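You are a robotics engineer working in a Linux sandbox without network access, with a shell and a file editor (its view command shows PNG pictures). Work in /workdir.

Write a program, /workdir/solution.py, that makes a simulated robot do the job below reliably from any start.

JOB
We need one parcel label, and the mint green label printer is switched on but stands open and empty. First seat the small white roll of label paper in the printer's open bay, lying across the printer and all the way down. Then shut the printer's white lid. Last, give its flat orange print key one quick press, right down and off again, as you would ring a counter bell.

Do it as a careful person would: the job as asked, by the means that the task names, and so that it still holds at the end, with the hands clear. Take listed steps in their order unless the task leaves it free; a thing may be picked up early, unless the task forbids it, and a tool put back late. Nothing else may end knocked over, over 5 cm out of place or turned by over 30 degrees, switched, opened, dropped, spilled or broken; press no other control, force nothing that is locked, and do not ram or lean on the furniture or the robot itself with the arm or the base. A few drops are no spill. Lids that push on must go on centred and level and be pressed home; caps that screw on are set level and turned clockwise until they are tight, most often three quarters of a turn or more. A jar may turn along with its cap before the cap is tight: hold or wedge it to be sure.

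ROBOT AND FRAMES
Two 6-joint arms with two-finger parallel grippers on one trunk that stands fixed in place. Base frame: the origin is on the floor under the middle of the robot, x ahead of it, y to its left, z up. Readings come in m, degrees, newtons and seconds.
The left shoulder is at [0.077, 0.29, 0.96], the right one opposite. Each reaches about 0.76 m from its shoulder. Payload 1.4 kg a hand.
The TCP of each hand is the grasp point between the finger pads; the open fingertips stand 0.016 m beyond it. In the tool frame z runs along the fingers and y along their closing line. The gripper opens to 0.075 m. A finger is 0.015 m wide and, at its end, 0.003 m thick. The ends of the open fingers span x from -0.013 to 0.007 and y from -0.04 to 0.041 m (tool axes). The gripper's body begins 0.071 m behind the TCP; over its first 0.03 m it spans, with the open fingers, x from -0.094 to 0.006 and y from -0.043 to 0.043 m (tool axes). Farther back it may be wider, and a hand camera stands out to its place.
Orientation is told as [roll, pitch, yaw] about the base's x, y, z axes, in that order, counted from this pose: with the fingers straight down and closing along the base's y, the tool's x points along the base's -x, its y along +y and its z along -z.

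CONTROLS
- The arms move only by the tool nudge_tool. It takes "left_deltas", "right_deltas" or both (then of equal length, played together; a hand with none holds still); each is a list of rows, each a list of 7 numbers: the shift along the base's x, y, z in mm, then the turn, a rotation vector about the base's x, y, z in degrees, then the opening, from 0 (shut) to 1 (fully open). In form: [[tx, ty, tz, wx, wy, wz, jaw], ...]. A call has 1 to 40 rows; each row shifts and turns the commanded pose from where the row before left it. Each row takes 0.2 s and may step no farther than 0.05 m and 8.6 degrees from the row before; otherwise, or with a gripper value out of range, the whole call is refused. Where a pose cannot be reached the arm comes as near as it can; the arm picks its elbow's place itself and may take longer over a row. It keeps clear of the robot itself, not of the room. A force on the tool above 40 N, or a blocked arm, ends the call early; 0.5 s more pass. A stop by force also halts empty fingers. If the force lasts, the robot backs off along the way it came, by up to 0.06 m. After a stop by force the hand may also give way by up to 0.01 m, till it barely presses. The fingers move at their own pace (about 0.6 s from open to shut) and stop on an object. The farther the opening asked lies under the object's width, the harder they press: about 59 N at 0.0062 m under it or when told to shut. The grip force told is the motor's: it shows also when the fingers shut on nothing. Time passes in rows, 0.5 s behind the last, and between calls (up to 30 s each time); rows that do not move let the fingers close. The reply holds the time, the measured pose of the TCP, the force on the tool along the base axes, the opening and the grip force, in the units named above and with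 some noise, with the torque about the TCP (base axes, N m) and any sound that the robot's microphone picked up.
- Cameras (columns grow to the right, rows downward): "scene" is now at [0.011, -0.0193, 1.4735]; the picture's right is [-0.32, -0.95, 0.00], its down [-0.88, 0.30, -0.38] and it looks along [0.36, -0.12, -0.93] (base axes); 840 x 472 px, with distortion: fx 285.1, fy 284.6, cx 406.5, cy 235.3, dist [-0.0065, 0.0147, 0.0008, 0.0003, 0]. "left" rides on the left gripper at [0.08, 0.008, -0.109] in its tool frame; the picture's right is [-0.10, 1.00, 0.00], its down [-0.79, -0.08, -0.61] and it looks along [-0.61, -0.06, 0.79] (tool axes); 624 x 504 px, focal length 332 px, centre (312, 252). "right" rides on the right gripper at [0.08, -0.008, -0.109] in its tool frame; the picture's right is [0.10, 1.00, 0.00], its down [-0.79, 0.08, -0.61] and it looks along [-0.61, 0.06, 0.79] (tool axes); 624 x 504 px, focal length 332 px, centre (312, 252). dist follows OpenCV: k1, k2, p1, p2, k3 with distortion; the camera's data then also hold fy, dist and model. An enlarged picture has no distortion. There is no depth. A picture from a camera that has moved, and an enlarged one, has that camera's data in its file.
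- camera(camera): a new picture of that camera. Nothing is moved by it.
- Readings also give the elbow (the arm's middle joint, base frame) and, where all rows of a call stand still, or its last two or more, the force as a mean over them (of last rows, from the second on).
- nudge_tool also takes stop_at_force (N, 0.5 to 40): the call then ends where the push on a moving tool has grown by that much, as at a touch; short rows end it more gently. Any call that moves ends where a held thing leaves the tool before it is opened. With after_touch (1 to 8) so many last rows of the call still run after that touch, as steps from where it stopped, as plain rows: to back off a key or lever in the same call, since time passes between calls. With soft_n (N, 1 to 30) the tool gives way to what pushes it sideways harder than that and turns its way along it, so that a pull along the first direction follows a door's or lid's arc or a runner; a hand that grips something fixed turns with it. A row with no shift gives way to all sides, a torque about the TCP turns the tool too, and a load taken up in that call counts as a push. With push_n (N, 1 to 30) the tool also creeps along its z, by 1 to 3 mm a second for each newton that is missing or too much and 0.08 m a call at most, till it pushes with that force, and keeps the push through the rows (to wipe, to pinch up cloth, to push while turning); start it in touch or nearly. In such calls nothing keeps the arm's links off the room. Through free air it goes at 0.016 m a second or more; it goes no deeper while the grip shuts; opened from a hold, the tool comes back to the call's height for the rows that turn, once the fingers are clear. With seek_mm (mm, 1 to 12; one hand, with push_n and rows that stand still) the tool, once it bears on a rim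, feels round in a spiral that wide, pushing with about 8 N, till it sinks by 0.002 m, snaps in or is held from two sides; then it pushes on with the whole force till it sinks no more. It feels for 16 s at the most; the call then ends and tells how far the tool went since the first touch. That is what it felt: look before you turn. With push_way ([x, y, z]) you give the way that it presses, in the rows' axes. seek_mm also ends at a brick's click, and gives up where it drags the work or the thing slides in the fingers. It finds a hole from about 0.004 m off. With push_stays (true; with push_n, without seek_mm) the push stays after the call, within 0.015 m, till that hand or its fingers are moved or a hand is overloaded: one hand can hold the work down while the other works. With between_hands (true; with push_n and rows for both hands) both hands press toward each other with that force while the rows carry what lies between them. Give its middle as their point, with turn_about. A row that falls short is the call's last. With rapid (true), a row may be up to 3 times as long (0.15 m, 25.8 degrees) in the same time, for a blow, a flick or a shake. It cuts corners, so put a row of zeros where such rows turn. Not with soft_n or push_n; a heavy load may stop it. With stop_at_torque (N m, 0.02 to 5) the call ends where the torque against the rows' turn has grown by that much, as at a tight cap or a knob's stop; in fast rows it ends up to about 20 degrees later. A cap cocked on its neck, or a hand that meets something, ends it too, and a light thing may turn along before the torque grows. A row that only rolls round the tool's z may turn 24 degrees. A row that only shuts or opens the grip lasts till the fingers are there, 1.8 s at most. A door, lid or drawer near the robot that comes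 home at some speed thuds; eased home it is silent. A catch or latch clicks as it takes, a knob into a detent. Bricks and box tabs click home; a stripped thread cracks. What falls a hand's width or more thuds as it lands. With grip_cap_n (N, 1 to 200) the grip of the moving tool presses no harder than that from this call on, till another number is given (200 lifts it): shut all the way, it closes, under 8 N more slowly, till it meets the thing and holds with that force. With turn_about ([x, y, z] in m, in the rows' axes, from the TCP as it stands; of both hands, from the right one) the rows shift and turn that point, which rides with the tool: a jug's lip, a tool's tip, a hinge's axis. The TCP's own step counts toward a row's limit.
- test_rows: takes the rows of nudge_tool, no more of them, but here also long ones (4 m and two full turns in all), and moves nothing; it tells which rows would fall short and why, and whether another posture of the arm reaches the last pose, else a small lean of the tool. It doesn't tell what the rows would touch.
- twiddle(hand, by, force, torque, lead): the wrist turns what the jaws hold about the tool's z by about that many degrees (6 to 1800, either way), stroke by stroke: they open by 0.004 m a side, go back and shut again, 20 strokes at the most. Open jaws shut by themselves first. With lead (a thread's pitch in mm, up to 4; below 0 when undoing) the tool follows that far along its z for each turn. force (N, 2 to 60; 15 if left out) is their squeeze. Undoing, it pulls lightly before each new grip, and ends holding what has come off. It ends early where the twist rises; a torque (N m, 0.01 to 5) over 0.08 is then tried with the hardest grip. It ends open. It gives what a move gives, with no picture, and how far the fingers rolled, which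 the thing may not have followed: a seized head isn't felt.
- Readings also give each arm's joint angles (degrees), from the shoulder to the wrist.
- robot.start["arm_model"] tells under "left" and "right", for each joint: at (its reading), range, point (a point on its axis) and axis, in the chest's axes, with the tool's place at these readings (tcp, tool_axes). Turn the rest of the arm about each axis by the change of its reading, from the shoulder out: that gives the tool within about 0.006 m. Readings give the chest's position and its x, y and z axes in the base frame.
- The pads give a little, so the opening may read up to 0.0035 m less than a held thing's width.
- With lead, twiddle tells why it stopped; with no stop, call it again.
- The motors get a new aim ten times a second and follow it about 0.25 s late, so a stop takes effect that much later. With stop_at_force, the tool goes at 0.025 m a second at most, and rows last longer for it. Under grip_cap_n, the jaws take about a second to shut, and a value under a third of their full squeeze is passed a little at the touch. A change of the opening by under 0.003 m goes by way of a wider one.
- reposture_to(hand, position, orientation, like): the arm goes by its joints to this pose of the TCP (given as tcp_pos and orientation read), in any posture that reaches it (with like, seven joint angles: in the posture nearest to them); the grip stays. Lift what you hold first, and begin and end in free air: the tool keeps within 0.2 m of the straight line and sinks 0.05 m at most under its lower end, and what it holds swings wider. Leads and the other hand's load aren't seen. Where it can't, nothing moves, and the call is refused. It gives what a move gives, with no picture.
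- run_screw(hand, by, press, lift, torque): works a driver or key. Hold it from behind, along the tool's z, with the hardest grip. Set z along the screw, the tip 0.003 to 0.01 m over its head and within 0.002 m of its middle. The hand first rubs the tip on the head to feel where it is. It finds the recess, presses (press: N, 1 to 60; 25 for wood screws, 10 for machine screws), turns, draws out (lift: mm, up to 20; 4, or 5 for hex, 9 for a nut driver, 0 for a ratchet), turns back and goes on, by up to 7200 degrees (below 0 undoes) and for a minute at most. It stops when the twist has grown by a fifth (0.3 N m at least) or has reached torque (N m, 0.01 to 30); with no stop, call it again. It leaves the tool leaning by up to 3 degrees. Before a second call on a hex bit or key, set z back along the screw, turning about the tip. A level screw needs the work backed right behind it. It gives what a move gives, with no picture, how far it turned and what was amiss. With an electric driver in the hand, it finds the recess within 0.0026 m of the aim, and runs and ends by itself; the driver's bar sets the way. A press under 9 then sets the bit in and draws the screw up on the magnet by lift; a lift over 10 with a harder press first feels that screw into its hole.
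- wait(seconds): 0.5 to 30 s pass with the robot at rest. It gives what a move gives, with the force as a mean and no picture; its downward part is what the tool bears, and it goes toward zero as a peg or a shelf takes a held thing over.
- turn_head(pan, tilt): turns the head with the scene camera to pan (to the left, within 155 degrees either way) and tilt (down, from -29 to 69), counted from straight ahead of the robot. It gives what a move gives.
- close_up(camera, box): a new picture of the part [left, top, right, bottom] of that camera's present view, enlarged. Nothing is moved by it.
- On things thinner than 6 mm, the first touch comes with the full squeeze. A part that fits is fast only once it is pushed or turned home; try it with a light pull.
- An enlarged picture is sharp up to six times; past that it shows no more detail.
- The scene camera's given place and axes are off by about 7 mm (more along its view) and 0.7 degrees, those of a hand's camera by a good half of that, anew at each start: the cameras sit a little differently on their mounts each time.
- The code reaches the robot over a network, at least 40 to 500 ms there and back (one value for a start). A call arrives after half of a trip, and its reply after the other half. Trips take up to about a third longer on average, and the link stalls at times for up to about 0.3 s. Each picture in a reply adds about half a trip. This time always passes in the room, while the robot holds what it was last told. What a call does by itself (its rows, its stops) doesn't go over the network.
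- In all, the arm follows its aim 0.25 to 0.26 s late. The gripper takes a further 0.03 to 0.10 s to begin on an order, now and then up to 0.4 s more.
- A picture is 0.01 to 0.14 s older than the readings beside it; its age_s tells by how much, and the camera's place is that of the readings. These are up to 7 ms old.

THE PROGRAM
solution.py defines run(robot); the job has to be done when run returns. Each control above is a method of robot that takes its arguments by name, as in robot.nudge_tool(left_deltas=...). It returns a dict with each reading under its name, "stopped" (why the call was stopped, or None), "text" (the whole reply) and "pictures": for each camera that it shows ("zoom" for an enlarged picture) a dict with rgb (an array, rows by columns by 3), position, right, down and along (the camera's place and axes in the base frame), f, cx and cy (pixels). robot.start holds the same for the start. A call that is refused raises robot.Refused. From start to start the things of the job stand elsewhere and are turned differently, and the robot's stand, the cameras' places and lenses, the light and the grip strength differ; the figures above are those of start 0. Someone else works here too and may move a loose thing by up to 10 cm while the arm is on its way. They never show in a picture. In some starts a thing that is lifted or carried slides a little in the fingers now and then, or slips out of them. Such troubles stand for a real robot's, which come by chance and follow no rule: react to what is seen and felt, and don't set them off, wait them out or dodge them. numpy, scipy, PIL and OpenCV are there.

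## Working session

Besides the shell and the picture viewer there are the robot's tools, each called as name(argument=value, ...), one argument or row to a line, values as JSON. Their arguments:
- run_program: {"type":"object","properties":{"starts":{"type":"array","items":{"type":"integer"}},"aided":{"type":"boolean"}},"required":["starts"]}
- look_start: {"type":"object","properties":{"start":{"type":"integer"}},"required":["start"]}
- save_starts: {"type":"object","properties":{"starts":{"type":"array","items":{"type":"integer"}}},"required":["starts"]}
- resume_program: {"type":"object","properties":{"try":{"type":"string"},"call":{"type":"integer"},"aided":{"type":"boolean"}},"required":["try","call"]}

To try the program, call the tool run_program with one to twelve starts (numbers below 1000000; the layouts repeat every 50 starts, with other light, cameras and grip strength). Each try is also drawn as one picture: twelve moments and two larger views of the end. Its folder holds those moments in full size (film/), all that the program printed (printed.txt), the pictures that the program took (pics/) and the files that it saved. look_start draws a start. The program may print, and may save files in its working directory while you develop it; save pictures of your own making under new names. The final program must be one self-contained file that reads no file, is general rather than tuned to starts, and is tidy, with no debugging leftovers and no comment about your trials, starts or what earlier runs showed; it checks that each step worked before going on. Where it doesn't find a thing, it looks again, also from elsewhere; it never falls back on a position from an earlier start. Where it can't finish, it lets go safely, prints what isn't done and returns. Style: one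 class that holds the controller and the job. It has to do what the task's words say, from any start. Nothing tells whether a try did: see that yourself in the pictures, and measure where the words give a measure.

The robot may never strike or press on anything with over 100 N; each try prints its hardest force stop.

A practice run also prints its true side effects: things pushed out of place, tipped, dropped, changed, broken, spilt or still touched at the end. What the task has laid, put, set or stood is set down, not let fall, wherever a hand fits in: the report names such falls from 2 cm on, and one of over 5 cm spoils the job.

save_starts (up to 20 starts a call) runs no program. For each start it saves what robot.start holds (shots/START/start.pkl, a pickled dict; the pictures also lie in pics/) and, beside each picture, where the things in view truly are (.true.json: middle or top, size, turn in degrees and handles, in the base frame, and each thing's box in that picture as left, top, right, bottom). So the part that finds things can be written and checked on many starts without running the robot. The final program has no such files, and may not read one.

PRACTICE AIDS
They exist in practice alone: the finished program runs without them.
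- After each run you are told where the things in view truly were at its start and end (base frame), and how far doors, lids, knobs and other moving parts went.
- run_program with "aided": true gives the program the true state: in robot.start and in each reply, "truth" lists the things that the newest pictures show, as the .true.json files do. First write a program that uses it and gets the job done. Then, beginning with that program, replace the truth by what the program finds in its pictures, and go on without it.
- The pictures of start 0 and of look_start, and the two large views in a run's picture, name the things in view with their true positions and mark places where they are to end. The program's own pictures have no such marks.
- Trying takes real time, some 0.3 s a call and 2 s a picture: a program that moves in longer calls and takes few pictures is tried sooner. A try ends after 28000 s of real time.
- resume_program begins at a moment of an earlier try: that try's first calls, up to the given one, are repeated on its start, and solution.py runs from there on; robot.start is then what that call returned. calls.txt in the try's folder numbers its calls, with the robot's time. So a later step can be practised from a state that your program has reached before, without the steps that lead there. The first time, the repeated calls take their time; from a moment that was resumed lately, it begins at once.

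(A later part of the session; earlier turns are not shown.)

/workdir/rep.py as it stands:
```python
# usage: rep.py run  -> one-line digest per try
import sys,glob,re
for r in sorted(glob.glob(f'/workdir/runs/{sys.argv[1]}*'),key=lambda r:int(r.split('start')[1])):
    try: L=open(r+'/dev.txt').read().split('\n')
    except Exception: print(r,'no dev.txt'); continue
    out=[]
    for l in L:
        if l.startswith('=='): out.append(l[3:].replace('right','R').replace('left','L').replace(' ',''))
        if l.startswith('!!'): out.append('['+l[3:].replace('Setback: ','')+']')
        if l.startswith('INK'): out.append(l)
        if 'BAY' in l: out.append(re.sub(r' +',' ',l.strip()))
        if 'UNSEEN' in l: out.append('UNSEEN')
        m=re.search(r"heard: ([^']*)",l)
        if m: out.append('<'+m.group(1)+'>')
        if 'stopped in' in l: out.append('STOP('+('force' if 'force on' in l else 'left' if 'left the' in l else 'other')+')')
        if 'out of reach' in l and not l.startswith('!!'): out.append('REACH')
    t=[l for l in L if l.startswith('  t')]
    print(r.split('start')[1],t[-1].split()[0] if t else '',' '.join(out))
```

run_program(
  starts=[22,9,11,15,24,25,26,28,30,31,33,37],
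  aided=true,
)

```text
start 22: the program ran to its end; ended at 201 s after 92 calls; force stops 0; side effects: none; picture: runs/027_start22/film.png
truly, at the start (base frame, m): thermal label roll middle [0.545, -0.282, 0.766], turned 159.0 degrees; printer roll bay top [0.559, -0.033, 0.762], turned 140.0 degrees; printer roll lid middle [0.525, -0.073, 0.846], turned to 105.0 degrees (shut 0.0, open 105.0); print key middle [0.586, 0.044, 0.813], slid to -0.0 (shut 0.0, open 0.002); printer power switch middle [0.607, 0.007, 0.813], slid to 0.012 (shut 0.0, open 0.012); label printer middle [0.596, 0.012, 0.779], turned 140.0 degrees
truly, at the end (base frame, m): printer roll bay top [0.558, -0.033, 0.762], turned 140.0 degrees; printer roll lid middle [0.558, -0.034, 0.802], turned to -0.0 degrees (shut 0.0, open 105.0); print key middle [0.586, 0.044, 0.814], slid to -0.0 (shut 0.0, open 0.002)
truly, parts that move: printer roll lid turns from 0 (shut) to 105 (open) degrees: 105 at the start, -0 to 105 on the way, -0 at the end; print key slides from 0 (shut) to 2 (open) mm: -0 at the start, -0 to -0 on the way, -0 at the end; printer power switch slides from 0 (shut) to 12 (open) mm: 12 at the start, 12 to 12 on the way, 12 at the end; wax warmer switch slides from 0 (shut) to 12 (open) mm: 0 at the start, 0 to 0 on the way, 0 at the end

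start 9: the program ran to its end; ended at 498 s after 170 calls; force stops 0; side effects: none; picture: runs/027_start9/film.png
truly, at the start (base frame, m): thermal label roll middle [0.486, -0.279, 0.766], turned 141.0 degrees; printer roll lid middle [0.721, 0.023, 0.846], turned to 105.0 degrees (shut 0.0, open 105.0); print key middle [0.598, -0.028, 0.813], slid to -0.0 (shut 0.0, open 0.002); printer power switch middle [0.605, 0.014, 0.813], slid to 0.012 (shut 0.0, open 0.012); label printer middle [0.611, 0.003, 0.779], turned -80.0 degrees
truly, at the end (base frame, m): thermal label roll middle [0.689, 0.018, 0.78], turned -80.0 degrees; printer roll lid middle [0.72, 0.022, 0.846], turned to 105.0 degrees (shut 0.0, open 105.0); print key middle [0.597, -0.028, 0.814], slid to -0.0 (shut 0.0, open 0.002)
truly, parts that move: printer roll lid turns from 0 (shut) to 105 (open) degrees: 105 at the start, 105 to 105 on the way, 105 at the end; print key slides from 0 (shut) to 2 (open) mm: -0 at the start, -0 to -0 on the way, -0 at the end; printer power switch slides from 0 (shut) to 12 (open) mm: 12 at the start, 12 to 12 on the way, 12 at the end

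start 11: the program ran to its end; ended at 183 s after 87 calls; force stops 0; side effects: none; picture: runs/027_start11/film.png
truly, at the start (base frame, m): thermal label roll middle [0.577, -0.201, 0.766], turned -107.0 degrees; printer roll bay top [0.582, 0.078, 0.762], turned 9.0 degrees; printer roll lid middle [0.574, 0.131, 0.846], turned to 105.0 degrees (shut 0.0, open 105.0); print key middle [0.622, 0.007, 0.813], slid to -0.0 (shut 0.0, open 0.002); printer power switch middle [0.58, 0.015, 0.813], slid to 0.012 (shut 0.0, open 0.012); label printer middle [0.591, 0.021, 0.779], turned 9.0 degrees
truly, at the end (base frame, m): thermal label roll middle [0.582, 0.079, 0.778], turned 9.0 degrees; printer roll bay top [0.582, 0.078, 0.762], turned 9.0 degrees; printer roll lid middle [0.582, 0.08, 0.802], turned to -0.0 degrees (shut 0.0, open 105.0); print key middle [0.622, 0.007, 0.814], slid to -0.0 (shut 0.0, open 0.002)
truly, parts that move: printer roll lid turns from 0 (shut) to 105 (open) degrees: 105 at the start, -0 to 105 on the way, -0 at the end; print key slides from 0 (shut) to 2 (open) mm: -0 at the start, -0 to 0.4 on the way, -0 at the end; printer power switch slides from 0 (shut) to 12 (open) mm: 12 at the start, 12 to 12 on the way, 12 at the end; wax warmer switch slides from 0 (shut) to 12 (open) mm: 0 at the start, 0 to 0 on the way, 0 at the end

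start 15: the program ran to its end; ended at 171 s after 91 calls; force stops 0; side effects: none; picture: runs/027_start15/film.png
truly, at the start (base frame, m): thermal label roll middle [0.498, -0.255, 0.766], turned -46.0 degrees; printer roll bay top [0.481, 0.153, 0.762], turned 141.0 degrees; printer roll lid middle [0.448, 0.112, 0.846], turned to 105.0 degrees (shut 0.0, open 105.0); print key middle [0.508, 0.23, 0.813], slid to -0.0 (shut 0.0, open 0.002); printer power switch middle [0.529, 0.194, 0.813], slid to 0.012 (shut 0.0, open 0.012); label printer middle [0.518, 0.198, 0.779], turned 141.0 degrees
truly, at the end (base frame, m): printer roll bay top [0.481, 0.153, 0.762], turned 141.0 degrees; printer roll lid middle [0.48, 0.152, 0.802], turned to -0.0 degrees (shut 0.0, open 105.0); print key middle [0.508, 0.231, 0.814], slid to -0.0 (shut 0.0, open 0.002); printer power switch middle [0.53, 0.194, 0.813], slid to 0.012 (shut 0.0, open 0.012); label printer middle [0.518, 0.199, 0.779], turned 141.0 degrees
truly, parts that move: printer roll lid turns from 0 (shut) to 105 (open) degrees: 105 at the start, -0 to 105 on the way, -0 at the end; print key slides from 0 (shut) to 2 (open) mm: -0 at the start, -0 to -0 on the way, -0 at the end; printer power switch slides from 0 (shut) to 12 (open) mm: 12 at the start, 12 to 12 on the way, 12 at the end

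start 24: the program ran to its end; ended at 523 s after 166 calls; force stops 0; side effects: none; picture: runs/027_start24/film.png
truly, at the start (base frame, m): thermal label roll middle [0.532, -0.196, 0.766], turned 12.0 degrees; printer roll bay top [0.604, -0.046, 0.762], turned -74.0 degrees; printer roll lid middle [0.655, -0.032, 0.846], turned to 105.0 degrees (shut 0.0, open 105.0); print key middle [0.537, -0.094, 0.813], slid to -0.0 (shut 0.0, open 0.002); printer power switch middle [0.541, -0.052, 0.813], slid to 0.012 (shut 0.0, open 0.012); label printer middle [0.548, -0.062, 0.779], turned -74.0 degrees
truly, at the end (base frame, m): thermal label roll middle [0.625, -0.041, 0.78], turned -74.0 degrees; printer roll bay top [0.604, -0.046, 0.762], turned -74.0 degrees; printer roll lid middle [0.655, -0.031, 0.846], turned to 105.0 degrees (shut 0.0, open 105.0); print key middle [0.537, -0.094, 0.814], slid to -0.0 (shut 0.0, open 0.002)
truly, parts that move: printer roll lid turns from 0 (shut) to 105 (open) degrees: 105 at the start, 105 to 105 on the way, 105 at the end; print key slides from 0 (shut) to 2 (open) mm: -0 at the start, -0 to -0 on the way, -0 at the end; printer power switch slides from 0 (shut) to 12 (open) mm: 12 at the start, 12 to 12 on the way, 12 at the end

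start 25: the program ran to its end; ended at 211 s after 116 calls; force stops 0; side effects: none; picture: runs/027_start25/film.png
truly, at the start (base frame, m): thermal label roll middle [0.588, -0.148, 0.766], turned -97.0 degrees; printer roll bay top [0.487, 0.07, 0.762], turned 121.0 degrees; printer roll lid middle [0.441, 0.042, 0.846], turned to 105.0 degrees (shut 0.0, open 105.0); print key middle [0.538, 0.133, 0.813], slid to -0.0 (shut 0.0, open 0.002); printer power switch middle [0.546, 0.091, 0.813], slid to 0.012 (shut 0.0, open 0.012); label printer middle [0.537, 0.1, 0.779], turned 121.0 degrees
truly, at the end (base frame, m): printer roll bay top [0.487, 0.07, 0.762], turned 121.0 degrees; printer roll lid middle [0.486, 0.069, 0.802], turned to -0.0 degrees (shut 0.0, open 105.0); print key middle [0.539, 0.133, 0.814], slid to -0.0 (shut 0.0, open 0.002)
truly, parts that move: printer roll lid turns from 0 (shut) to 105 (open) degrees: 105 at the start, -0 to 105 on the way, -0 at the end; print key slides from 0 (shut) to 2 (open) mm: -0 at the start, -0 to -0 on the way, -0 at the end; printer power switch slides from 0 (shut) to 12 (open) mm: 12 at the start, 12 to 12 on the way, 12 at the end

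start 26: the program ran to its end; ended at 172 s after 84 calls; force stops 0; side effects: none; picture: runs/027_start26/film.png
truly, at the start (base frame, m): thermal label roll middle [0.547, -0.177, 0.766], turned 27.0 degrees; printer roll bay top [0.614, 0.094, 0.762], turned -27.0 degrees; printer roll lid middle [0.638, 0.141, 0.846], turned to 105.0 degrees (shut 0.0, open 105.0); print key middle [0.603, 0.013, 0.813], slid to -0.0 (shut 0.0, open 0.002); printer power switch middle [0.575, 0.045, 0.813], slid to 0.012 (shut 0.0, open 0.012); label printer middle [0.587, 0.042, 0.779], turned -27.0 degrees
truly, at the end (base frame, m): printer roll lid middle [0.614, 0.096, 0.802], turned to -0.0 degrees (shut 0.0, open 105.0); print key middle [0.604, 0.013, 0.814], slid to -0.0 (shut 0.0, open 0.002)
truly, parts that move: printer roll lid turns from 0 (shut) to 105 (open) degrees: 105 at the start, -0 to 105 on the way, -0 at the end; print key slides from 0 (shut) to 2 (open) mm: -0 at the start, -0 to -0 on the way, -0 at the end; printer power switch slides from 0 (shut) to 12 (open) mm: 12 at the start, 12 to 12 on the way, 12 at the end; wax warmer switch slides from 0 (shut) to 12 (open) mm: 0 at the start, 0 to 0 on the way, 0 at the end

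start 28: the program ran to its end; ended at 194 s after 73 calls; force stops 0; side effects: none; picture: runs/027_start28/film.png
truly, at the start (base frame, m): thermal label roll middle [0.481, -0.297, 0.766], turned -84.0 degrees; printer roll bay top [0.583, 0.014, 0.762], turned 21.0 degrees; printer roll lid middle [0.564, 0.063, 0.846], turned to 105.0 degrees (shut 0.0, open 105.0); print key middle [0.636, -0.048, 0.813], slid to -0.0 (shut 0.0, open 0.002); printer power switch middle [0.593, -0.048, 0.813], slid to 0.012 (shut 0.0, open 0.012); label printer middle [0.603, -0.041, 0.779], turned 21.0 degrees
truly, at the end (base frame, m): thermal label roll middle [0.581, 0.015, 0.778], turned 20.0 degrees; printer roll bay top [0.583, 0.014, 0.762], turned 21.0 degrees; printer roll lid middle [0.582, 0.015, 0.802], turned to -0.0 degrees (shut 0.0, open 105.0); print key middle [0.636, -0.049, 0.814], slid to -0.0 (shut 0.0, open 0.002)
truly, parts that move: printer roll lid turns from 0 (shut) to 105 (open) degrees: 105 at the start, -0 to 105 on the way, -0 at the end; print key slides from 0 (shut) to 2 (open) mm: -0 at the start, -0 to -0 on the way, -0 at the end; printer power switch slides from 0 (shut) to 12 (open) mm: 12 at the start, 12 to 12 on the way, 12 at the end; wax warmer switch slides from 0 (shut) to 12 (open) mm: 0 at the start, 0 to 0 on the way, 0 at the end

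start 30: the program ran to its end; ended at 235 s after 107 calls; force stops 1, the hardest at 40 N; side effects: none; picture: runs/027_start30/film.png
truly, at the start (base frame, m): thermal label roll middle [0.587, -0.208, 0.766], turned 23.0 degrees; printer roll bay top [0.6, 0.125, 0.762], turned -154.0 degrees; printer roll lid middle [0.624, 0.078, 0.846], turned to 105.0 degrees (shut 0.0, open 105.0); print key middle [0.541, 0.182, 0.813], slid to -0.0 (shut 0.0, open 0.002); printer power switch middle [0.583, 0.186, 0.813], slid to 0.012 (shut 0.0, open 0.012); label printer middle [0.574, 0.178, 0.779], turned -154.0 degrees
truly, at the end (base frame, m): printer roll bay top [0.6, 0.125, 0.762], turned -154.0 degrees; printer roll lid middle [0.601, 0.124, 0.802], turned to -0.0 degrees (shut 0.0, open 105.0); print key middle [0.541, 0.182, 0.814], slid to -0.0 (shut 0.0, open 0.002)
truly, parts that move: printer roll lid turns from 0 (shut) to 105 (open) degrees: 105 at the start, -0 to 105 on the way, -0 at the end; print key slides from 0 (shut) to 2 (open) mm: -0 at the start, -0 to -0 on the way, -0 at the end; printer power switch slides from 0 (shut) to 12 (open) mm: 12 at the start, 12 to 12 on the way, 12 at the end; wax warmer switch slides from 0 (shut) to 12 (open) mm: 0 at the start, 0 to 0 on the way, 0 at the end

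start 31: the program ran to its end; ended at 137 s after 70 calls; force stops 0; side effects: none; picture: runs/027_start31/film.png
truly, at the start (base frame, m): thermal label roll middle [0.412, -0.227, 0.766], turned -177.0 degrees; printer roll bay top [0.546, -0.011, 0.762], turned 68.0 degrees; printer roll lid middle [0.497, 0.009, 0.846], turned to 105.0 degrees (shut 0.0, open 105.0); print key middle [0.628, -0.014, 0.813], slid to -0.0 (shut 0.0, open 0.002); printer power switch middle [0.599, -0.046, 0.813], slid to 0.012 (shut 0.0, open 0.012); label printer middle [0.601, -0.033, 0.779], turned 68.0 degrees
truly, at the end (base frame, m): thermal label roll middle [0.547, -0.009, 0.778], turned -112.0 degrees; printer roll bay top [0.546, -0.011, 0.762], turned 68.0 degrees; printer roll lid middle [0.545, -0.011, 0.802], turned to -0.0 degrees (shut 0.0, open 105.0); print key middle [0.628, -0.014, 0.814], slid to -0.0 (shut 0.0, open 0.002)
truly, parts that move: printer roll lid turns from 0 (shut) to 105 (open) degrees: 105 at the start, -0 to 105 on the way, -0 at the end; print key slides from 0 (shut) to 2 (open) mm: -0 at the start, -0 to -0 on the way, -0 at the end; printer power switch slides from 0 (shut) to 12 (open) mm: 12 at the start, 12 to 12 on the way, 12 at the end; wax warmer switch slides from 0 (shut) to 12 (open) mm: 0 at the start, 0 to 0 on the way, 0 at the end

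start 33: the program ran to its end; ended at 519 s after 180 calls; force stops 0; side effects: none; picture: runs/027_start33/film.png
truly, at the start (base frame, m): thermal label roll middle [0.45, -0.079, 0.766], turned 74.0 degrees; printer roll bay top [0.697, -0.01, 0.762], turned -71.0 degrees; printer roll lid middle [0.747, 0.008, 0.846], turned to 105.0 degrees (shut 0.0, open 105.0); print key middle [0.634, -0.061, 0.813], slid to -0.0 (shut 0.0, open 0.002); printer power switch middle [0.635, -0.019, 0.813], slid to 0.012 (shut 0.0, open 0.012); label printer middle [0.642, -0.029, 0.779], turned -71.0 degrees
truly, at the end (base frame, m): thermal label roll middle [0.719, -0.004, 0.78], turned 109.0 degrees; printer roll bay top [0.697, -0.01, 0.762], turned -71.0 degrees; printer roll lid middle [0.747, 0.008, 0.846], turned to 105.0 degrees (shut 0.0, open 105.0); print key middle [0.634, -0.061, 0.814], slid to -0.0 (shut 0.0, open 0.002)
truly, parts that move: printer roll lid turns from 0 (shut) to 105 (open) degrees: 105 at the start, 105 to 105 on the way, 105 at the end; print key slides from 0 (shut) to 2 (open) mm: -0 at the start, -0 to -0 on the way, -0 at the end; printer power switch slides from 0 (shut) to 12 (open) mm: 12 at the start, 12 to 12 on the way, 12 at the end

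start 37: the program ran to its end; ended at 161 s after 81 calls; force stops 0; side effects: none; picture: runs/027_start37/film.png
truly, at the start (base frame, m): thermal label roll middle [0.492, -0.242, 0.766], turned -92.0 degrees; printer roll bay top [0.611, 0.097, 0.762], turned -131.0 degrees; printer roll lid middle [0.652, 0.063, 0.846], turned to 105.0 degrees (shut 0.0, open 105.0); print key middle [0.535, 0.126, 0.813], slid to -0.0 (shut 0.0, open 0.002); printer power switch middle [0.572, 0.146, 0.813], slid to 0.012 (shut 0.0, open 0.012); label printer middle [0.567, 0.135, 0.779], turned -131.0 degrees
truly, at the end (base frame, m): printer roll bay top [0.609, 0.099, 0.762], turned -131.0 degrees; printer roll lid middle [0.61, 0.098, 0.802], turned to -0.0 degrees (shut 0.0, open 105.0); print key middle [0.532, 0.128, 0.814], slid to -0.0 (shut 0.0, open 0.002)
truly, parts that move: printer roll lid turns from 0 (shut) to 105 (open) degrees: 105 at the start, -0 to 105 on the way, -0 at the end; print key slides from 0 (shut) to 2 (open) mm: -0 at the start, -0 to -0 on the way, -0 at the end; printer power switch slides from 0 (shut) to 12 (open) mm: 12 at the start, 12 to 12 on the way, 12 at the end; wax warmer switch slides from 0 (shut) to 12 (open) mm: 0 at the start, 0 to 0 on the way, 0 at the end
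```

```bash
cd /workdir; python3 rep.py 027 | sed 's/ True true/ T/g; s/ False true/ F/g' | cut -c1-520
```

```text
9 t498.1 pickR25 seatR BAY [-21.6 -0.2 31. ] [ 0.1 -0.7] F [-21.5 -1.3 30. ] [the roll has not settled in its seat.] peer_at BAY [-22.2 -0.6 30.3] [-0.4 -0.1] F [-21.5 -1.3 30. ] pickL0 [the roll cannot be grasped where it lies.] peer_at BAY [-22.2 -0.6 30.5] [-0.1 0.4] F [-21.5 -1.3 30. ] pickL0 [the roll cannot be grasped where it lies.] peer_at BAY [-22.4 -1.2 29.7] [-2.7 -3.2] F [-21.5 -1.3 30. ] pickL0 [the roll cannot be grasped where it lies.] peer_at BAY [-22.3 -1. 29.9] [-2.2 -2.4] F [-21.5 -1.3 30. ] pick
11 t183.4 pickR15 lay_downL35 pickL35 seatL BAY [-1. 1.6 26.9] [0.1 0.9] T [-1. 0.2 28. ] shut_lid <click> tap_key <click> peer_at INK 0.0324
15 t170.5 pickR10 [the roll is not where it was.] pickR5 lay_downL5 pickL0 seatL BAY [ 0.3 -0.1 28.5] [-0.1 -2.6] T [ 0.8 0.6 28. ] shut_lid <click> tap_key <click> peer_at INK 0.043
22 t200.4 pickR10 lay_downL35 pickL35 seatL BAY [-1.4 -0.1 28.4] [-0.2 -0.8] T [-0.8 -0.6 28. ] shut_lid <click> tap_key <click> peer_at INK 0.015
24 t522.7 pickR10 seatR BAY [-22.2 1. 30.6] [-0.1 0.3] F [-21.6 1. 30. ] [the roll has not settled in its seat.] peer_at BAY [-22.2 0.8 29.5] [1. 0.5] F [-21.6 1. 30. ] pickL0 [the roll cannot be grasped where it lies.] peer_at BAY [-22.3 0.6 29.5] [-0.2 -0.4] F [-21.6 1. 30. ] pickL0 [the roll cannot be grasped where it lies.] peer_at BAY [-22. 0.9 29.3] [0.2 0.8] F [-21.6 1. 30. ] pickL0 [the roll cannot be grasped where it lies.] peer_at BAY [-22.2 0.9 29.4] [1.1 1.1] F [-21.6 1. 30. ] pickL0 [the roll cannot be
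25 t211.2 pickR-20 lay_downL10 pickR15 lay_downL15 [there is no place to lay the roll.] lay_downL20 pickL25 seatL BAY [-0.6 -0.3 27.7] [-0.8 -0.1] T [-0.9 0.5 28. ] shut_lid <click> tap_key <click> peer_at INK 0.0064
26 t172.4 pickR10 lay_downL30 pickL30 seatL BAY [-1.8 -0.8 28. ] [0.1 1.3] T [-0.9 -0.5 28. ] shut_lid <click> tap_key <click> peer_at INK 0.0025 [The print key has clicked, but no label is to be seen on the tray.]
28 t193.6 pickR35 seatR [the printer is not where it was.] seatR BAY [-1.9 -0.8 27.4] [1.2 0.9] T [-1.7 -1.5 28. ] shut_lid <click> tap_key <click> peer_at INK 0.0061
30 t235.0 pickR15 lay_downL30 pickL25 seatL BAY [-2.4 0.7 27.4] [-0.1 -1.2] T [-1.8 0.9 28. ] shut_lid STOP(force) [the arm was stopped on its way.] shut_lid REACH [the arm was stopped on its way.] shut_lid <click> tap_key <click> peer_at INK 0.2068
31 t136.8 pickR30 seatR BAY [-0.3 2.1 27.8] [-0.1 -0.1] T [ 0.2 2.2 28. ] shut_lid <click> tap_key <click> peer_at INK 0.0086
33 t519.2 pickL45 [the roll is not where it was.] pickL40 seatL BAY [-21.8 1.1 30.9] [-0.4 -0.2] F [-22.8 1.5 30. ] [the roll has not settled in its seat.] peer_at BAY [-22.5 2.3 29.7] [0.9 1.6] F [-22.8 1.5 30. ] pickL0 [the roll cannot be grasped where it lies.] peer_at BAY [-22.2 1.7 30.2] [-0.9 -1. ] F [-22.8 1.5 30. ] pickL0 [the roll cannot be grasped where it lies.] peer_at BAY [-22.6 2.2 29.7] [0.8 1.3] F [-22.8 1.5 30. ] pickL0 [the roll cannot be grasped where it lies.] peer_at BAY [-22.7 2.4 29.7] [1.3 2
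37 t161.3 pickR10 lay_downL0 pickL0 seatL BAY [-1.7 0.2 28.8] [-0.1 0.5] T [-2.1 0.9 28. ] shut_lid <click> tap_key <click> peer_at INK 0.0472
```

```bash
cd /workdir; grep -A32 "== shut_lid" runs/027_start30/dev.txt | head -44 | cut -c1-260; echo; grep -E "==|!!|head roll|grip| roll " runs/027_start25/dev.txt | head -32 | cut -c1-170; echo; grep -B12 -A3 "!!" runs/027_start28/dev.txt | cut -c1-200
```

```text
== shut_lid
  t117.7 r n39 d [ 295  555 -124] Fz -0.6 op 0.0748 e 26   miss [-2.4  0.5 -2.8]
view 22 right 0.98 <0.70/310> printer [613.3 154.1 775.2] y116.8 [ 2.9 -4.5] tip [ 2.6 63.6 95.5]
  t121.8 r n1 d [0 0 0] Fz -3.0 op 0.0631 e 27 stopped in row 1 (right hand): the force on the tool passed its limit at 40 N (the reading 
!! Setback: the arm was stopped on its way.
  t130.5 r n39 d [-280 -543  159] Fz 1.2 op 0.0001 e 92   miss [ 9.2  4.9 20.3]
  t131.7 r n1 d [0 0 0] Fz 0.8 op 0.0743 e 92  
view 23 head 
view 24 zoom  <0.81/619> head printer [599.7 128.9 755.7] y116.8 [0. 0.] lid 105.0
== shut_lid
  t141.6 r n39 d [ 292  553 -127] Fz -1.5 op 0.0743 e 90  ['right hand out of reach, approached as far as the arm can: row 1 (row 1: joint 4 at its end (1 is at the shoul']
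!! Setback: the arm was stopped on its way.
view 25 head 
view 26 zoom  <0.81/621> head printer [599.7 128.9 755.7] y116.8 [0. 0.] lid 105.0
== shut_lid
  t159.7 r n39 d [ 282  551 -149] Fz -0.2 op 0.0743 e 32   miss [-3.3  2.5 -0.4]
view 27 right 0.99 <0.74/339> printer [607.6 150.2 773. ] y116.8 [ 3.  -4.4] tip [ 6.5 56.3 99.6]
  t166.0 r n1 d [0 0 0] Fz 0.0 op 0.0 e 32  
  t178.6 r n54 d [ 58 -72  33] Fz -2.7 op 0.0 e 57   miss [ -6.7   1.2 -22.5]
  t182.0 r n2 d [  6   1 -36] Fz 1.2 op 0.0 e 60   miss [2.3 0.6 3.5]
  t187.0 r n21 d [-44  93 -46] Fz 1.7 op 0.0 e 54  ['heard: click'] miss [ 4.4 -1.6  8. ]
  t188.5 r n4 d [-20  -6  53] Fz -0.7 op 0.0 e 66   miss [-0.1 -2.  -0. ]
  t193.7 r n22 d [-292 -572  122] Fz -0.4 op 0.0 e 99   miss [1.2 0.1 1.7]
  t195.0 r n1 d [0 0 0] Fz 0.2 op 0.0751 e 99  
view 28 head 
view 29 zoom  <0.78/370> head printer [598.6 128.3 757.1] y116.9 [0. 0.] lid 0.0
== tap_key
  t207.6 l n19 d [ 282 -256 -121] Fz -0.1 op 0.0751 e 93   miss [-0.8 -0.2  0.5]
view 30 left 0.99 <0.90/273> printer [606.1 117.8 762.1] y116.6 [-1.7 -2.9] tip [ 89.2  21.5 108.9]
  t212.1 l n1 d [0 0 0] Fz 0.4 op 0.0 e 93  
  t213.4 l n3 d [  2 -10   1] Fz 0.3 op 0.0 e 92   miss [1.4 3.3 0.2]
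view 31 left 0.99 printer [606.2 117.2 762.4] y116.5 [-1.8 -2.9] tip [ 82.2  20.8 109.3]
  t214.9 l n2 d [ -2  -4 -24] Fz 1.2 op 0.0 e 92   miss [ 1.8 -1.1 -0.1]
  t215.8 l n1 d [  1   4 -12] Fz 1.7 op 0.0 e 94   miss [ 0.1  0.3 -1.1]
view 32 left 0.99 printer [604.1 117.8 761.8] y116.7 [-1.8 -2.9] tip [78.3 21.7 80.6]
  t217.2 l n1 d [ 0  0 -5] Fz 1.1 op 0.0 e 94  
  t218.1 l n1 d [ 0  0 -4] Fz 0.8 op 0.0 e 94  
  t220.0 l n6 d [ 0  0 23] Fz -4.2 op 0.0 e 94  ['heard: click']
  t221.3 l n3 d [-1 -2 28] Fz -1.2 op 0.0 e 92   miss [1.1 0.7 0.6]
== peer_at
  t228.6 l n32 d [ -4  93 -28] Fz 2.0 op 0.0 e 73   miss [ 0.1 -2.4 -1.9]
view 33 left 0.99 <0.83/184> printer [604.7 128.3 746.8] y116.1 [ 0.7 -3. ] tip [150.1  -0.1 102.4]
INK 0.2068
  t233.7 l n16 d [-281  174  140] Fz 0.4 op 0.0 e 99   miss [ 2.1 -1.1  3. ]

view 2 zoom  <0.95/76> head roll [ 593.9 -142.3  772.8] y83.4 [ 0.1 -0. ]
== pick right -20
view 3 right 0.99 <0.99/77> roll [ 593.6 -148.   767.2] y81.6 [-0.7 -0. ]
view 4 right 0.99 <0.99/77> roll [ 590.8 -146.2  765.8] y81.5 [-0.7 -0. ]
view 5 right 0.99 grip [-1.8 -0.   4.9] y-0.7 [19.8  0.2]
== lay_down left 10
view 6 right 0.99 grip [-1.9 -0.   5.1] y-0.7 [20.   0.2]
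view 9 zoom  <0.98/112> head roll [475.6 -88.4 772.3] y101.3 [-0.1 -0. ]
== pick right 15
view 10 right 0.99 <0.96/108> roll [472.9 -88.8 766.9] y99.2 [ 0.7 -0. ]
view 11 right 0.99 <0.96/107> roll [469.9 -86.9 766.2] y99.4 [ 0.7 -0. ]
view 12 right 0.99 grip [-3.   0.   4.3] y0.5 [-14.    0.1]
== lay_down left 15
!! Setback: there is no place to lay the roll.
== lay_down left 20
view 15 right 0.99 grip [-2.9 -0.1  4.3] y-0.1 [-14.2  -0. ]
view 18 zoom  <0.97/111> head roll [468.1 -91.4 771.5] y161.8 [-0.5  0. ]
== pick left 25
view 19 left 0.98 <0.96/108> roll [ 461.1 -114.1  775.4] y162.3 [-2.9  0. ]
view 20 left 0.98 <0.96/108> roll [ 460.5 -111.8  773.6] y162.3 [-2.8 -0. ]
view 21 left 0.98 grip [1.  0.1 8.5] y0.5 [-22.5   0.2]
== seat left
view 22 left 0.98 printer [490.4  53.9 756.1] y31.2 [-0.5 -4.7] grip [1.3 0.1 8.5] y0.8 [-22.6   0.3]
view 23 left 0.98 printer [488.8  56.3 757.4] y31.0 [-0.5 -4.7] grip [1.4 0.1 8.3] y0.6 [-22.4   0.2]
view 24 left 0.98 printer [488.9  58.5 756.2] y31.2 [-0.5 -4.7] grip [1.6 0.1 8.1] y0.6 [-22.5   0.2]
view 25 left 0.98 printer [488.8  58.7 756.2] y31.2 [-0.5 -4.7] grip [1.5 0.2 8.2] y0.6 [-22.4   0.2]
view 26 left 0.98 printer [487.3  57.6 756.3] y31.0 [-0.4 -4.7] grip [1.4 0.1 8.4] y0.6 [-22.5   0.2]
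== shut_lid
== tap_key
== peer_at

  t20.3 r n16 d [ 229  189 -163] Fz 0.2 op 0.0749 e 81   miss [-0.8  1.1  1.3]
view 4 right 0.88 <0.96/108> roll [ 451.3 -365.   769. ] y87.4 [-2.7 -0.1]
  t24.0 r n9 d [-26 -90 -30] Fz -2.2 op 0.0522 e 96   miss [ 0.4 -0.6 -1.5]
view 5 right 0.88 <0.84/94> roll [ 449.9 -360.4  764.4] y87.4 [-0.7  0. ]
  t26.4 r n3 d [ -7 -15 -42] Fz 2.4 op 0.0522 e 99   miss [-0.6  0.6 -1.4]
  t28.8 r n1 d [0 0 0] Fz 1.6 op 0.0307 e 100  
  t30.5 r n4 d [ 6  2 50] Fz -2.6 op 0.0307 e 97   miss [-1.7  1.4 -0.9]
view 6 right 0.88 grip [-2.   0.3  8.1] y1.3 [-32.1   0.6]
    ROLL [ 253.6 -206.9   55.7] [-52.2  -1.2] true [ 301.1 -259.1   54. ]
== seat right
  t36.4 r n20 d [ 81 295  53] Fz -0.9 op 0.0307 e 81   miss [-2.6 -2.7 -2.6]
view 7 right 0.88 <0.24/139> <0.29/137> <0.28/132>
!! Setback: the printer is not where it was.
  t44.2 r n18 d [-280 -381  134] Fz 0.0 op 0.0307 e 99   miss [4.1 0.2 2.6]
view 8 head 
view 9 zoom  <0.95/724> head printer [585.1   6.2 742.4] y-69.3 [0. 0.] lid 105.0
```

View /workdir/runs/027_start30/film.png

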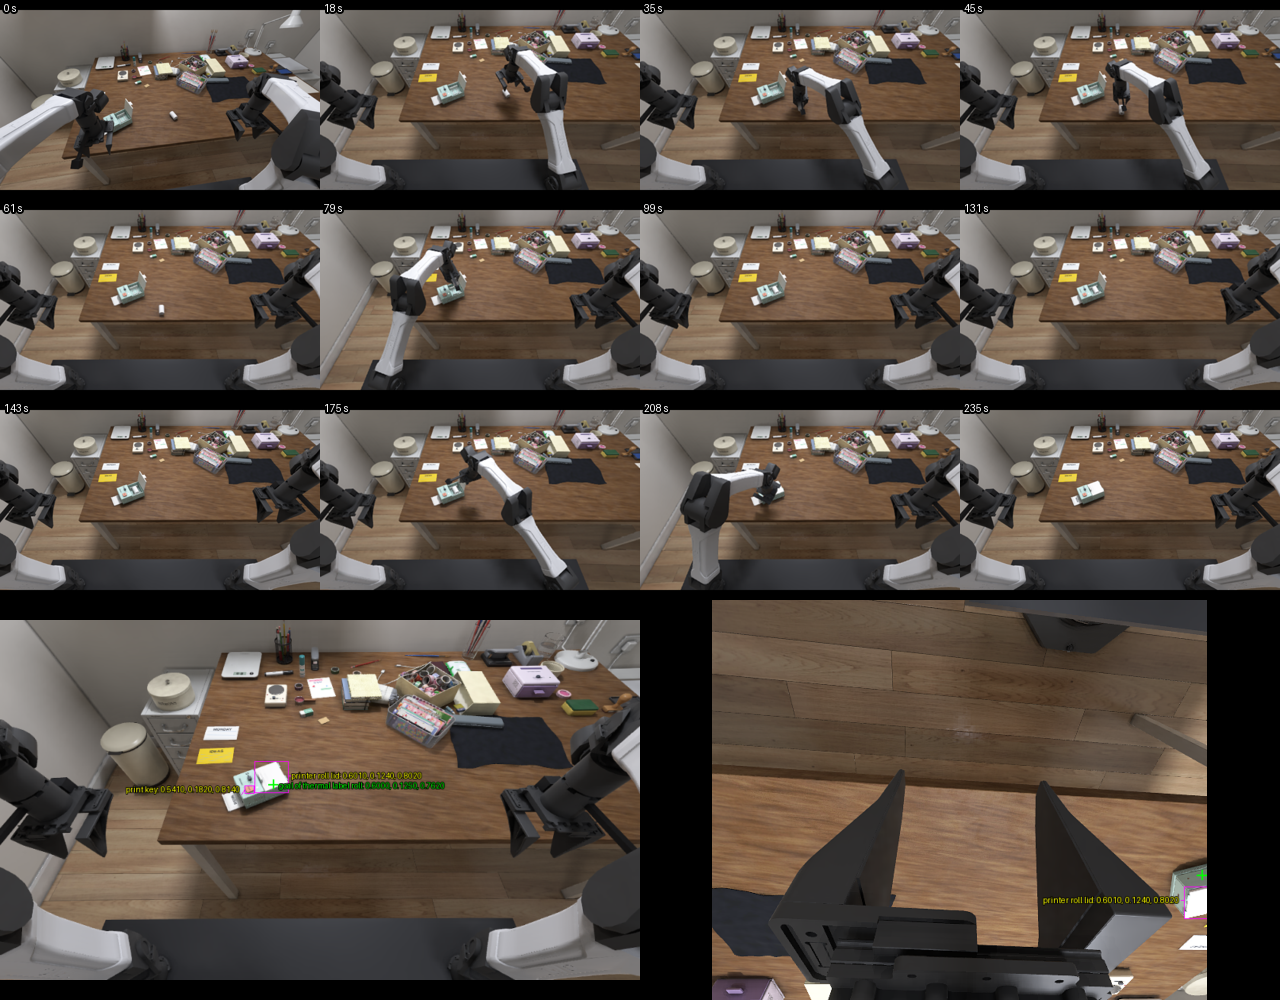

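```bash
cd /workdir && wc -l p*.py && cat p1_geo.py p2_shapes.py
```

```text
   74 p1_geo.py
  131 p2_shapes.py
  323 p3_vision.py
  140 p4_arm.py
  209 p5_plan.py
  495 p6_job.py
   88 p9_dev.py
 1460 total
"""Load a label roll into a label printer, shut its lid and tap its print key.

Lengths are in metres (shape tables in millimetres) and angles in degrees. A pose is a 4 x 4 matrix.
The printer's frame lies on the desk under the middle of the bay, x toward the output tray, z up.
The roll's frame lies in its middle, x along its axis.
"""
from collections import Counter, namedtuple

import cv2
import numpy as np
from scipy.spatial.transform import Rotation

MM = 0.001
X, Y, Z = np.eye(3)
DOWN = np.diag([-1.0, 1.0, -1.0])  # the tool's axes with the fingers straight down


# ---------------------------------------------------------------- geometry

def turn(axis, degrees):
    vectors = np.multiply.outer(degrees, axis)
    return Rotation.from_rotvec(vectors.reshape(-1, 3), degrees=True).as_matrix().reshape(vectors.shape + (3,))


def turn_vector(rotation):
    return Rotation.from_matrix(rotation).as_rotvec(degrees=True)


def pose(position=(0, 0, 0), rotation=np.eye(3)):
    position, rotation = np.asarray(position, float), np.asarray(rotation, float)
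    result = np.zeros(np.broadcast_shapes(position.shape[:-1], rotation.shape[:-2]) + (4, 4))
    result[..., :3, :3], result[..., :3, 3], result[..., 3, 3] = rotation, position, 1
    return result


def inverse(frame):
    return np.linalg.inv(frame)


def carry(frame, points):
    """Points given in a frame, as seen from outside it."""
    return points @ np.swapaxes(frame[..., :3, :3], -1, -2) + frame[..., None, :3, 3]


def shifted(frame, shift):
    return pose(frame[..., :3, 3] + shift, frame[..., :3, :3])


def unit(vectors):
    return vectors / (np.linalg.norm(vectors, axis=-1, keepdims=True) + 1e-12)


def heading(frame):
    return np.degrees(np.arctan2(frame[1, 0], frame[0, 0]))


def gap(a, b):
    """Distance and angle between two poses."""
    return np.linalg.norm(a[:3, 3] - b[:3, 3]), np.linalg.norm(turn_vector(a[:3, :3] @ b[:3, :3].T))


def combinations(*choices):
    return [axis.ravel() for axis in np.meshgrid(*choices, indexing="ij")]


def between(a, b, step=0.03, degrees=7.0):
    """Poses on the straight way from a to b, b included."""
    distance, angle = gap(a, b)
    count = int(np.ceil(max(distance / step, angle / degrees, 1e-6)))
    share = np.arange(1, count + 1) / count
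    spin = turn_vector(b[:3, :3] @ a[:3, :3].T)
    return pose(a[:3, 3] + np.outer(share, b[:3, 3] - a[:3, 3]), turn(spin, share) @ a[:3, :3])


# ---------------------------------------------------------------- shapes

WOOD, MINT, WHITE = (125, 85, 55), (180, 210, 190), (225, 220, 212)
ORANGE, GREY, BLACK = (235, 140, 110), (85, 85, 90), (35, 35, 35)

DESK_HEIGHT = 0.75
ROLL_RADIUS, ROLL_HALF_LENGTH, CORE_RADIUS = 0.016, 0.026, 0.0059
HINGE = np.array([-44, 0, 54]) * MM
LID_OPEN = 105.0

# Boxes as x from, x to, y from, y to, z from, z to, edge radius, colour.
BODY_BOXES = [
    (-43, 107, -50, 50, 1.5, 12, 2, MINT),  # base
    (37, 107, -50, 50, 12, 58, 3, MINT),  # print head
    (-43, 37, 45, 50, 12, 48, 1, MINT),  # walls of the bay
    (-43, 37, -50, -45, 12, 48, 1, MINT),
    (-43, -39, -45, 45, 12, 48, 1, MINT),
    (-28, 28, 29, 33, 12, 36, 1, WHITE),  # guides for the roll's ends
    (-28, 28, -33, -29, 12, 36, 1, WHITE),
    (12, 16, -29, 29, 12, 15, 0.5, WHITE),  # rails on the bay's floor
    (-16, -12, -29, 29, 12, 15, 0.5, WHITE),
    (66, 88, 17, 39, 60, 66.5, 2, ORANGE),  # print key
    (56, 68, -18, -6, 58, 68, 2, GREY),  # power switch
    (107, 157, -36, 36, 1.5, 5, 0.5, WHITE),  # output tray
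    (156, 160, -36, 36, 1.5, 8.5, 1, WHITE),
]
LID_BOXES = [(1.5, 80.5, -50, 50, -5, 0, 1.5, WHITE), (73, 78.5, -15, 15, 0, 16, 1.5, WHITE)]  # plate and tab

# A finger in the tool's frame, y counted from its pad: its outline as the hand's camera sees it,
# and its cross sections as z, x from, x to, thickness.
FINGER_OUTLINE = np.array([
    (-43.8, 1.4, -30), (-34.9, 0.8, -20), (-17.5, -0.3, 0), (-10.4, -0.3, 8), (-4.8, 0, 16), (4.2, 0, 16),
    (7.3, 1.5, 16), (7.9, 4, 0), (7.2, 6.2, -10), (8.4, 8.6, -20), (8.4, 17.1, -40)]) * MM
FINGER_SECTIONS = np.array([
    (-71, -90, 8, 27), (-60, -82, 8, 26), (-40, -52, 8, 17), (-20, -35, 8, 8.6), (0, -17.5, 8, 4), (16, -4.5, 7, 2.5)]) * MM
FINGERTIP = np.array([1.5, 0, 16]) * MM
HAND_CAMERA = np.array([80, 0, -109]) * MM
FULL_OPENING = 0.075

Boxes = namedtuple("Boxes", "frames halves radii colours")


def lid_frame(angle):
    return pose(HINGE, turn(-Y, angle))


def printer_boxes(lid_angle, backing=0.0):
    """The printer with its lid at this angle (None: no lid), the lid made thicker at its back by backing."""
    rows = [(pose(), box) for box in BODY_BOXES]
    if lid_angle is not None:
        rows += [(lid_frame(lid_angle), box[:5] + (box[5] + backing / MM,) + box[6:]) for box in LID_BOXES]
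    spans = np.array([box[:6] for _, box in rows], float).reshape(-1, 3, 2) * MM
    frames = np.array([frame for frame, _ in rows]) @ pose(spans.mean(2))
    return Boxes(frames, np.diff(spans)[..., 0] / 2, np.array([box[6] for _, box in rows]) * MM,
                 np.array([box[7] for _, box in rows], float))


def cast(boxes, eye, rays):
    """For each ray: the distance to the first box that it meets (or inf), that box and the face's normal."""
    axes = boxes.frames[:, :3, :3]
    start = np.einsum("bi,bij->bj", eye - boxes.frames[:, :3, 3], axes)
    way = rays @ axes + 1e-12
    middle, spread = -start[:, None] / way, boxes.halves[:, None] / np.abs(way)
    enter, leave = middle - spread, (middle + spread).min(2)
    reach = enter.max(2)
    reach[(reach > leave) | (reach < 0)] = np.inf
    box, ray = reach.argmin(0), np.arange(len(rays))
    face = enter[box, ray].argmax(1)
    return reach[box, ray], box, -np.sign(way[box, ray, face])[:, None] * axes[box, :, face]


def distance_to(boxes, points):
    """Signed distance of each point from the nearest box."""
    axes = boxes.frames[:, :3, :3].astype(np.float32)
    local = (points - boxes.frames[:, None, :3, 3]).astype(np.float32) @ axes
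    beyond = np.abs(local) - (boxes.halves - boxes.radii[:, None])[:, None].astype(np.float32)
    outside = np.sqrt((np.maximum(beyond, 0) ** 2).sum(2))
    return (outside + np.minimum(beyond.max(2), 0) - boxes.radii[:, None]).min(0)


def solids(boxes, frame):
    """The corners of each box, for a printer at this pose."""
    signs = np.column_stack(combinations(*[(-1, 1)] * 3))
    return carry(frame @ boxes.frames, signs * boxes.halves[:, None])


def shell(low, high, spacing):
    """Points on the faces of a box given in millimetres."""
    ticks = [np.linspace(a, b, int(np.ceil((b - a) / spacing)) + 1) for a, b in zip(low, high)]
    grid = np.stack(np.meshgrid(*ticks), -1).reshape(-1, 3)
    return grid[((grid == low) | (grid == high)).any(1)] * MM


def tube(centre, axis, radius, half_length, rings):
    """Points on a cylinder's mantle."""
    ring = turn(axis, np.arange(0, 360, 22.5)) @ (radius * Y)
    return (centre + ring + np.linspace(-half_length, half_length, rings)[:, None, None] * axis).reshape(-1, 3)


ROLL_POINTS = tube(np.zeros(3), X, ROLL_RADIUS, ROLL_HALF_LENGTH, 5)


def finger_slices(opening, side):
    """A finger as cross sections of points, from its root to its end."""
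    slices = []
    for z in np.r_[-71:-20:8.5, -20:17:4.5] * MM:
        low, high, thickness = (np.interp(z, FINGER_SECTIONS[:, 0], column) for column in FINGER_SECTIONS.T[1:])
        xs = np.linspace(low, high, int((high - low) / 0.01) + 2)
        slices.append(np.array([(x, opening / 2 + thickness, z) for x in xs] + [(x, opening / 2, z) for x in (low, high)])
                      * (1, side, 1))
    return slices


def hand_points(opening):
    """Points on the fingers, the gripper's body, the wrist and the hand's camera, in the tool's frame."""
    fingers = finger_slices(opening, 1) + finger_slices(opening, -1)
    return np.vstack(fingers + [
        shell((-94, -43, -95), (6, 43, -71), 15), shell((62, -26, -140), (108, 26, -92), 25),
        shell((-10, -8, -130), (62, 8, -115), 18), tube(np.array([-44, 0, -130]) * MM, Z, 0.031, 0.025, 3),
        tube(np.array([-44, 0, -220]) * MM, Z, 0.055, 0.05, 4)])


def hand_solids(opening):
    """Convex pieces of the gripper that its own camera sees."""
    solids = [shell((-94, -50, -90), (4, 50, -68), 200)]
    for side in (1, -1):
        slices = finger_slices(opening, side)
        solids += [np.vstack(pair) for pair in zip(slices, slices[1:])]
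    return solids
```

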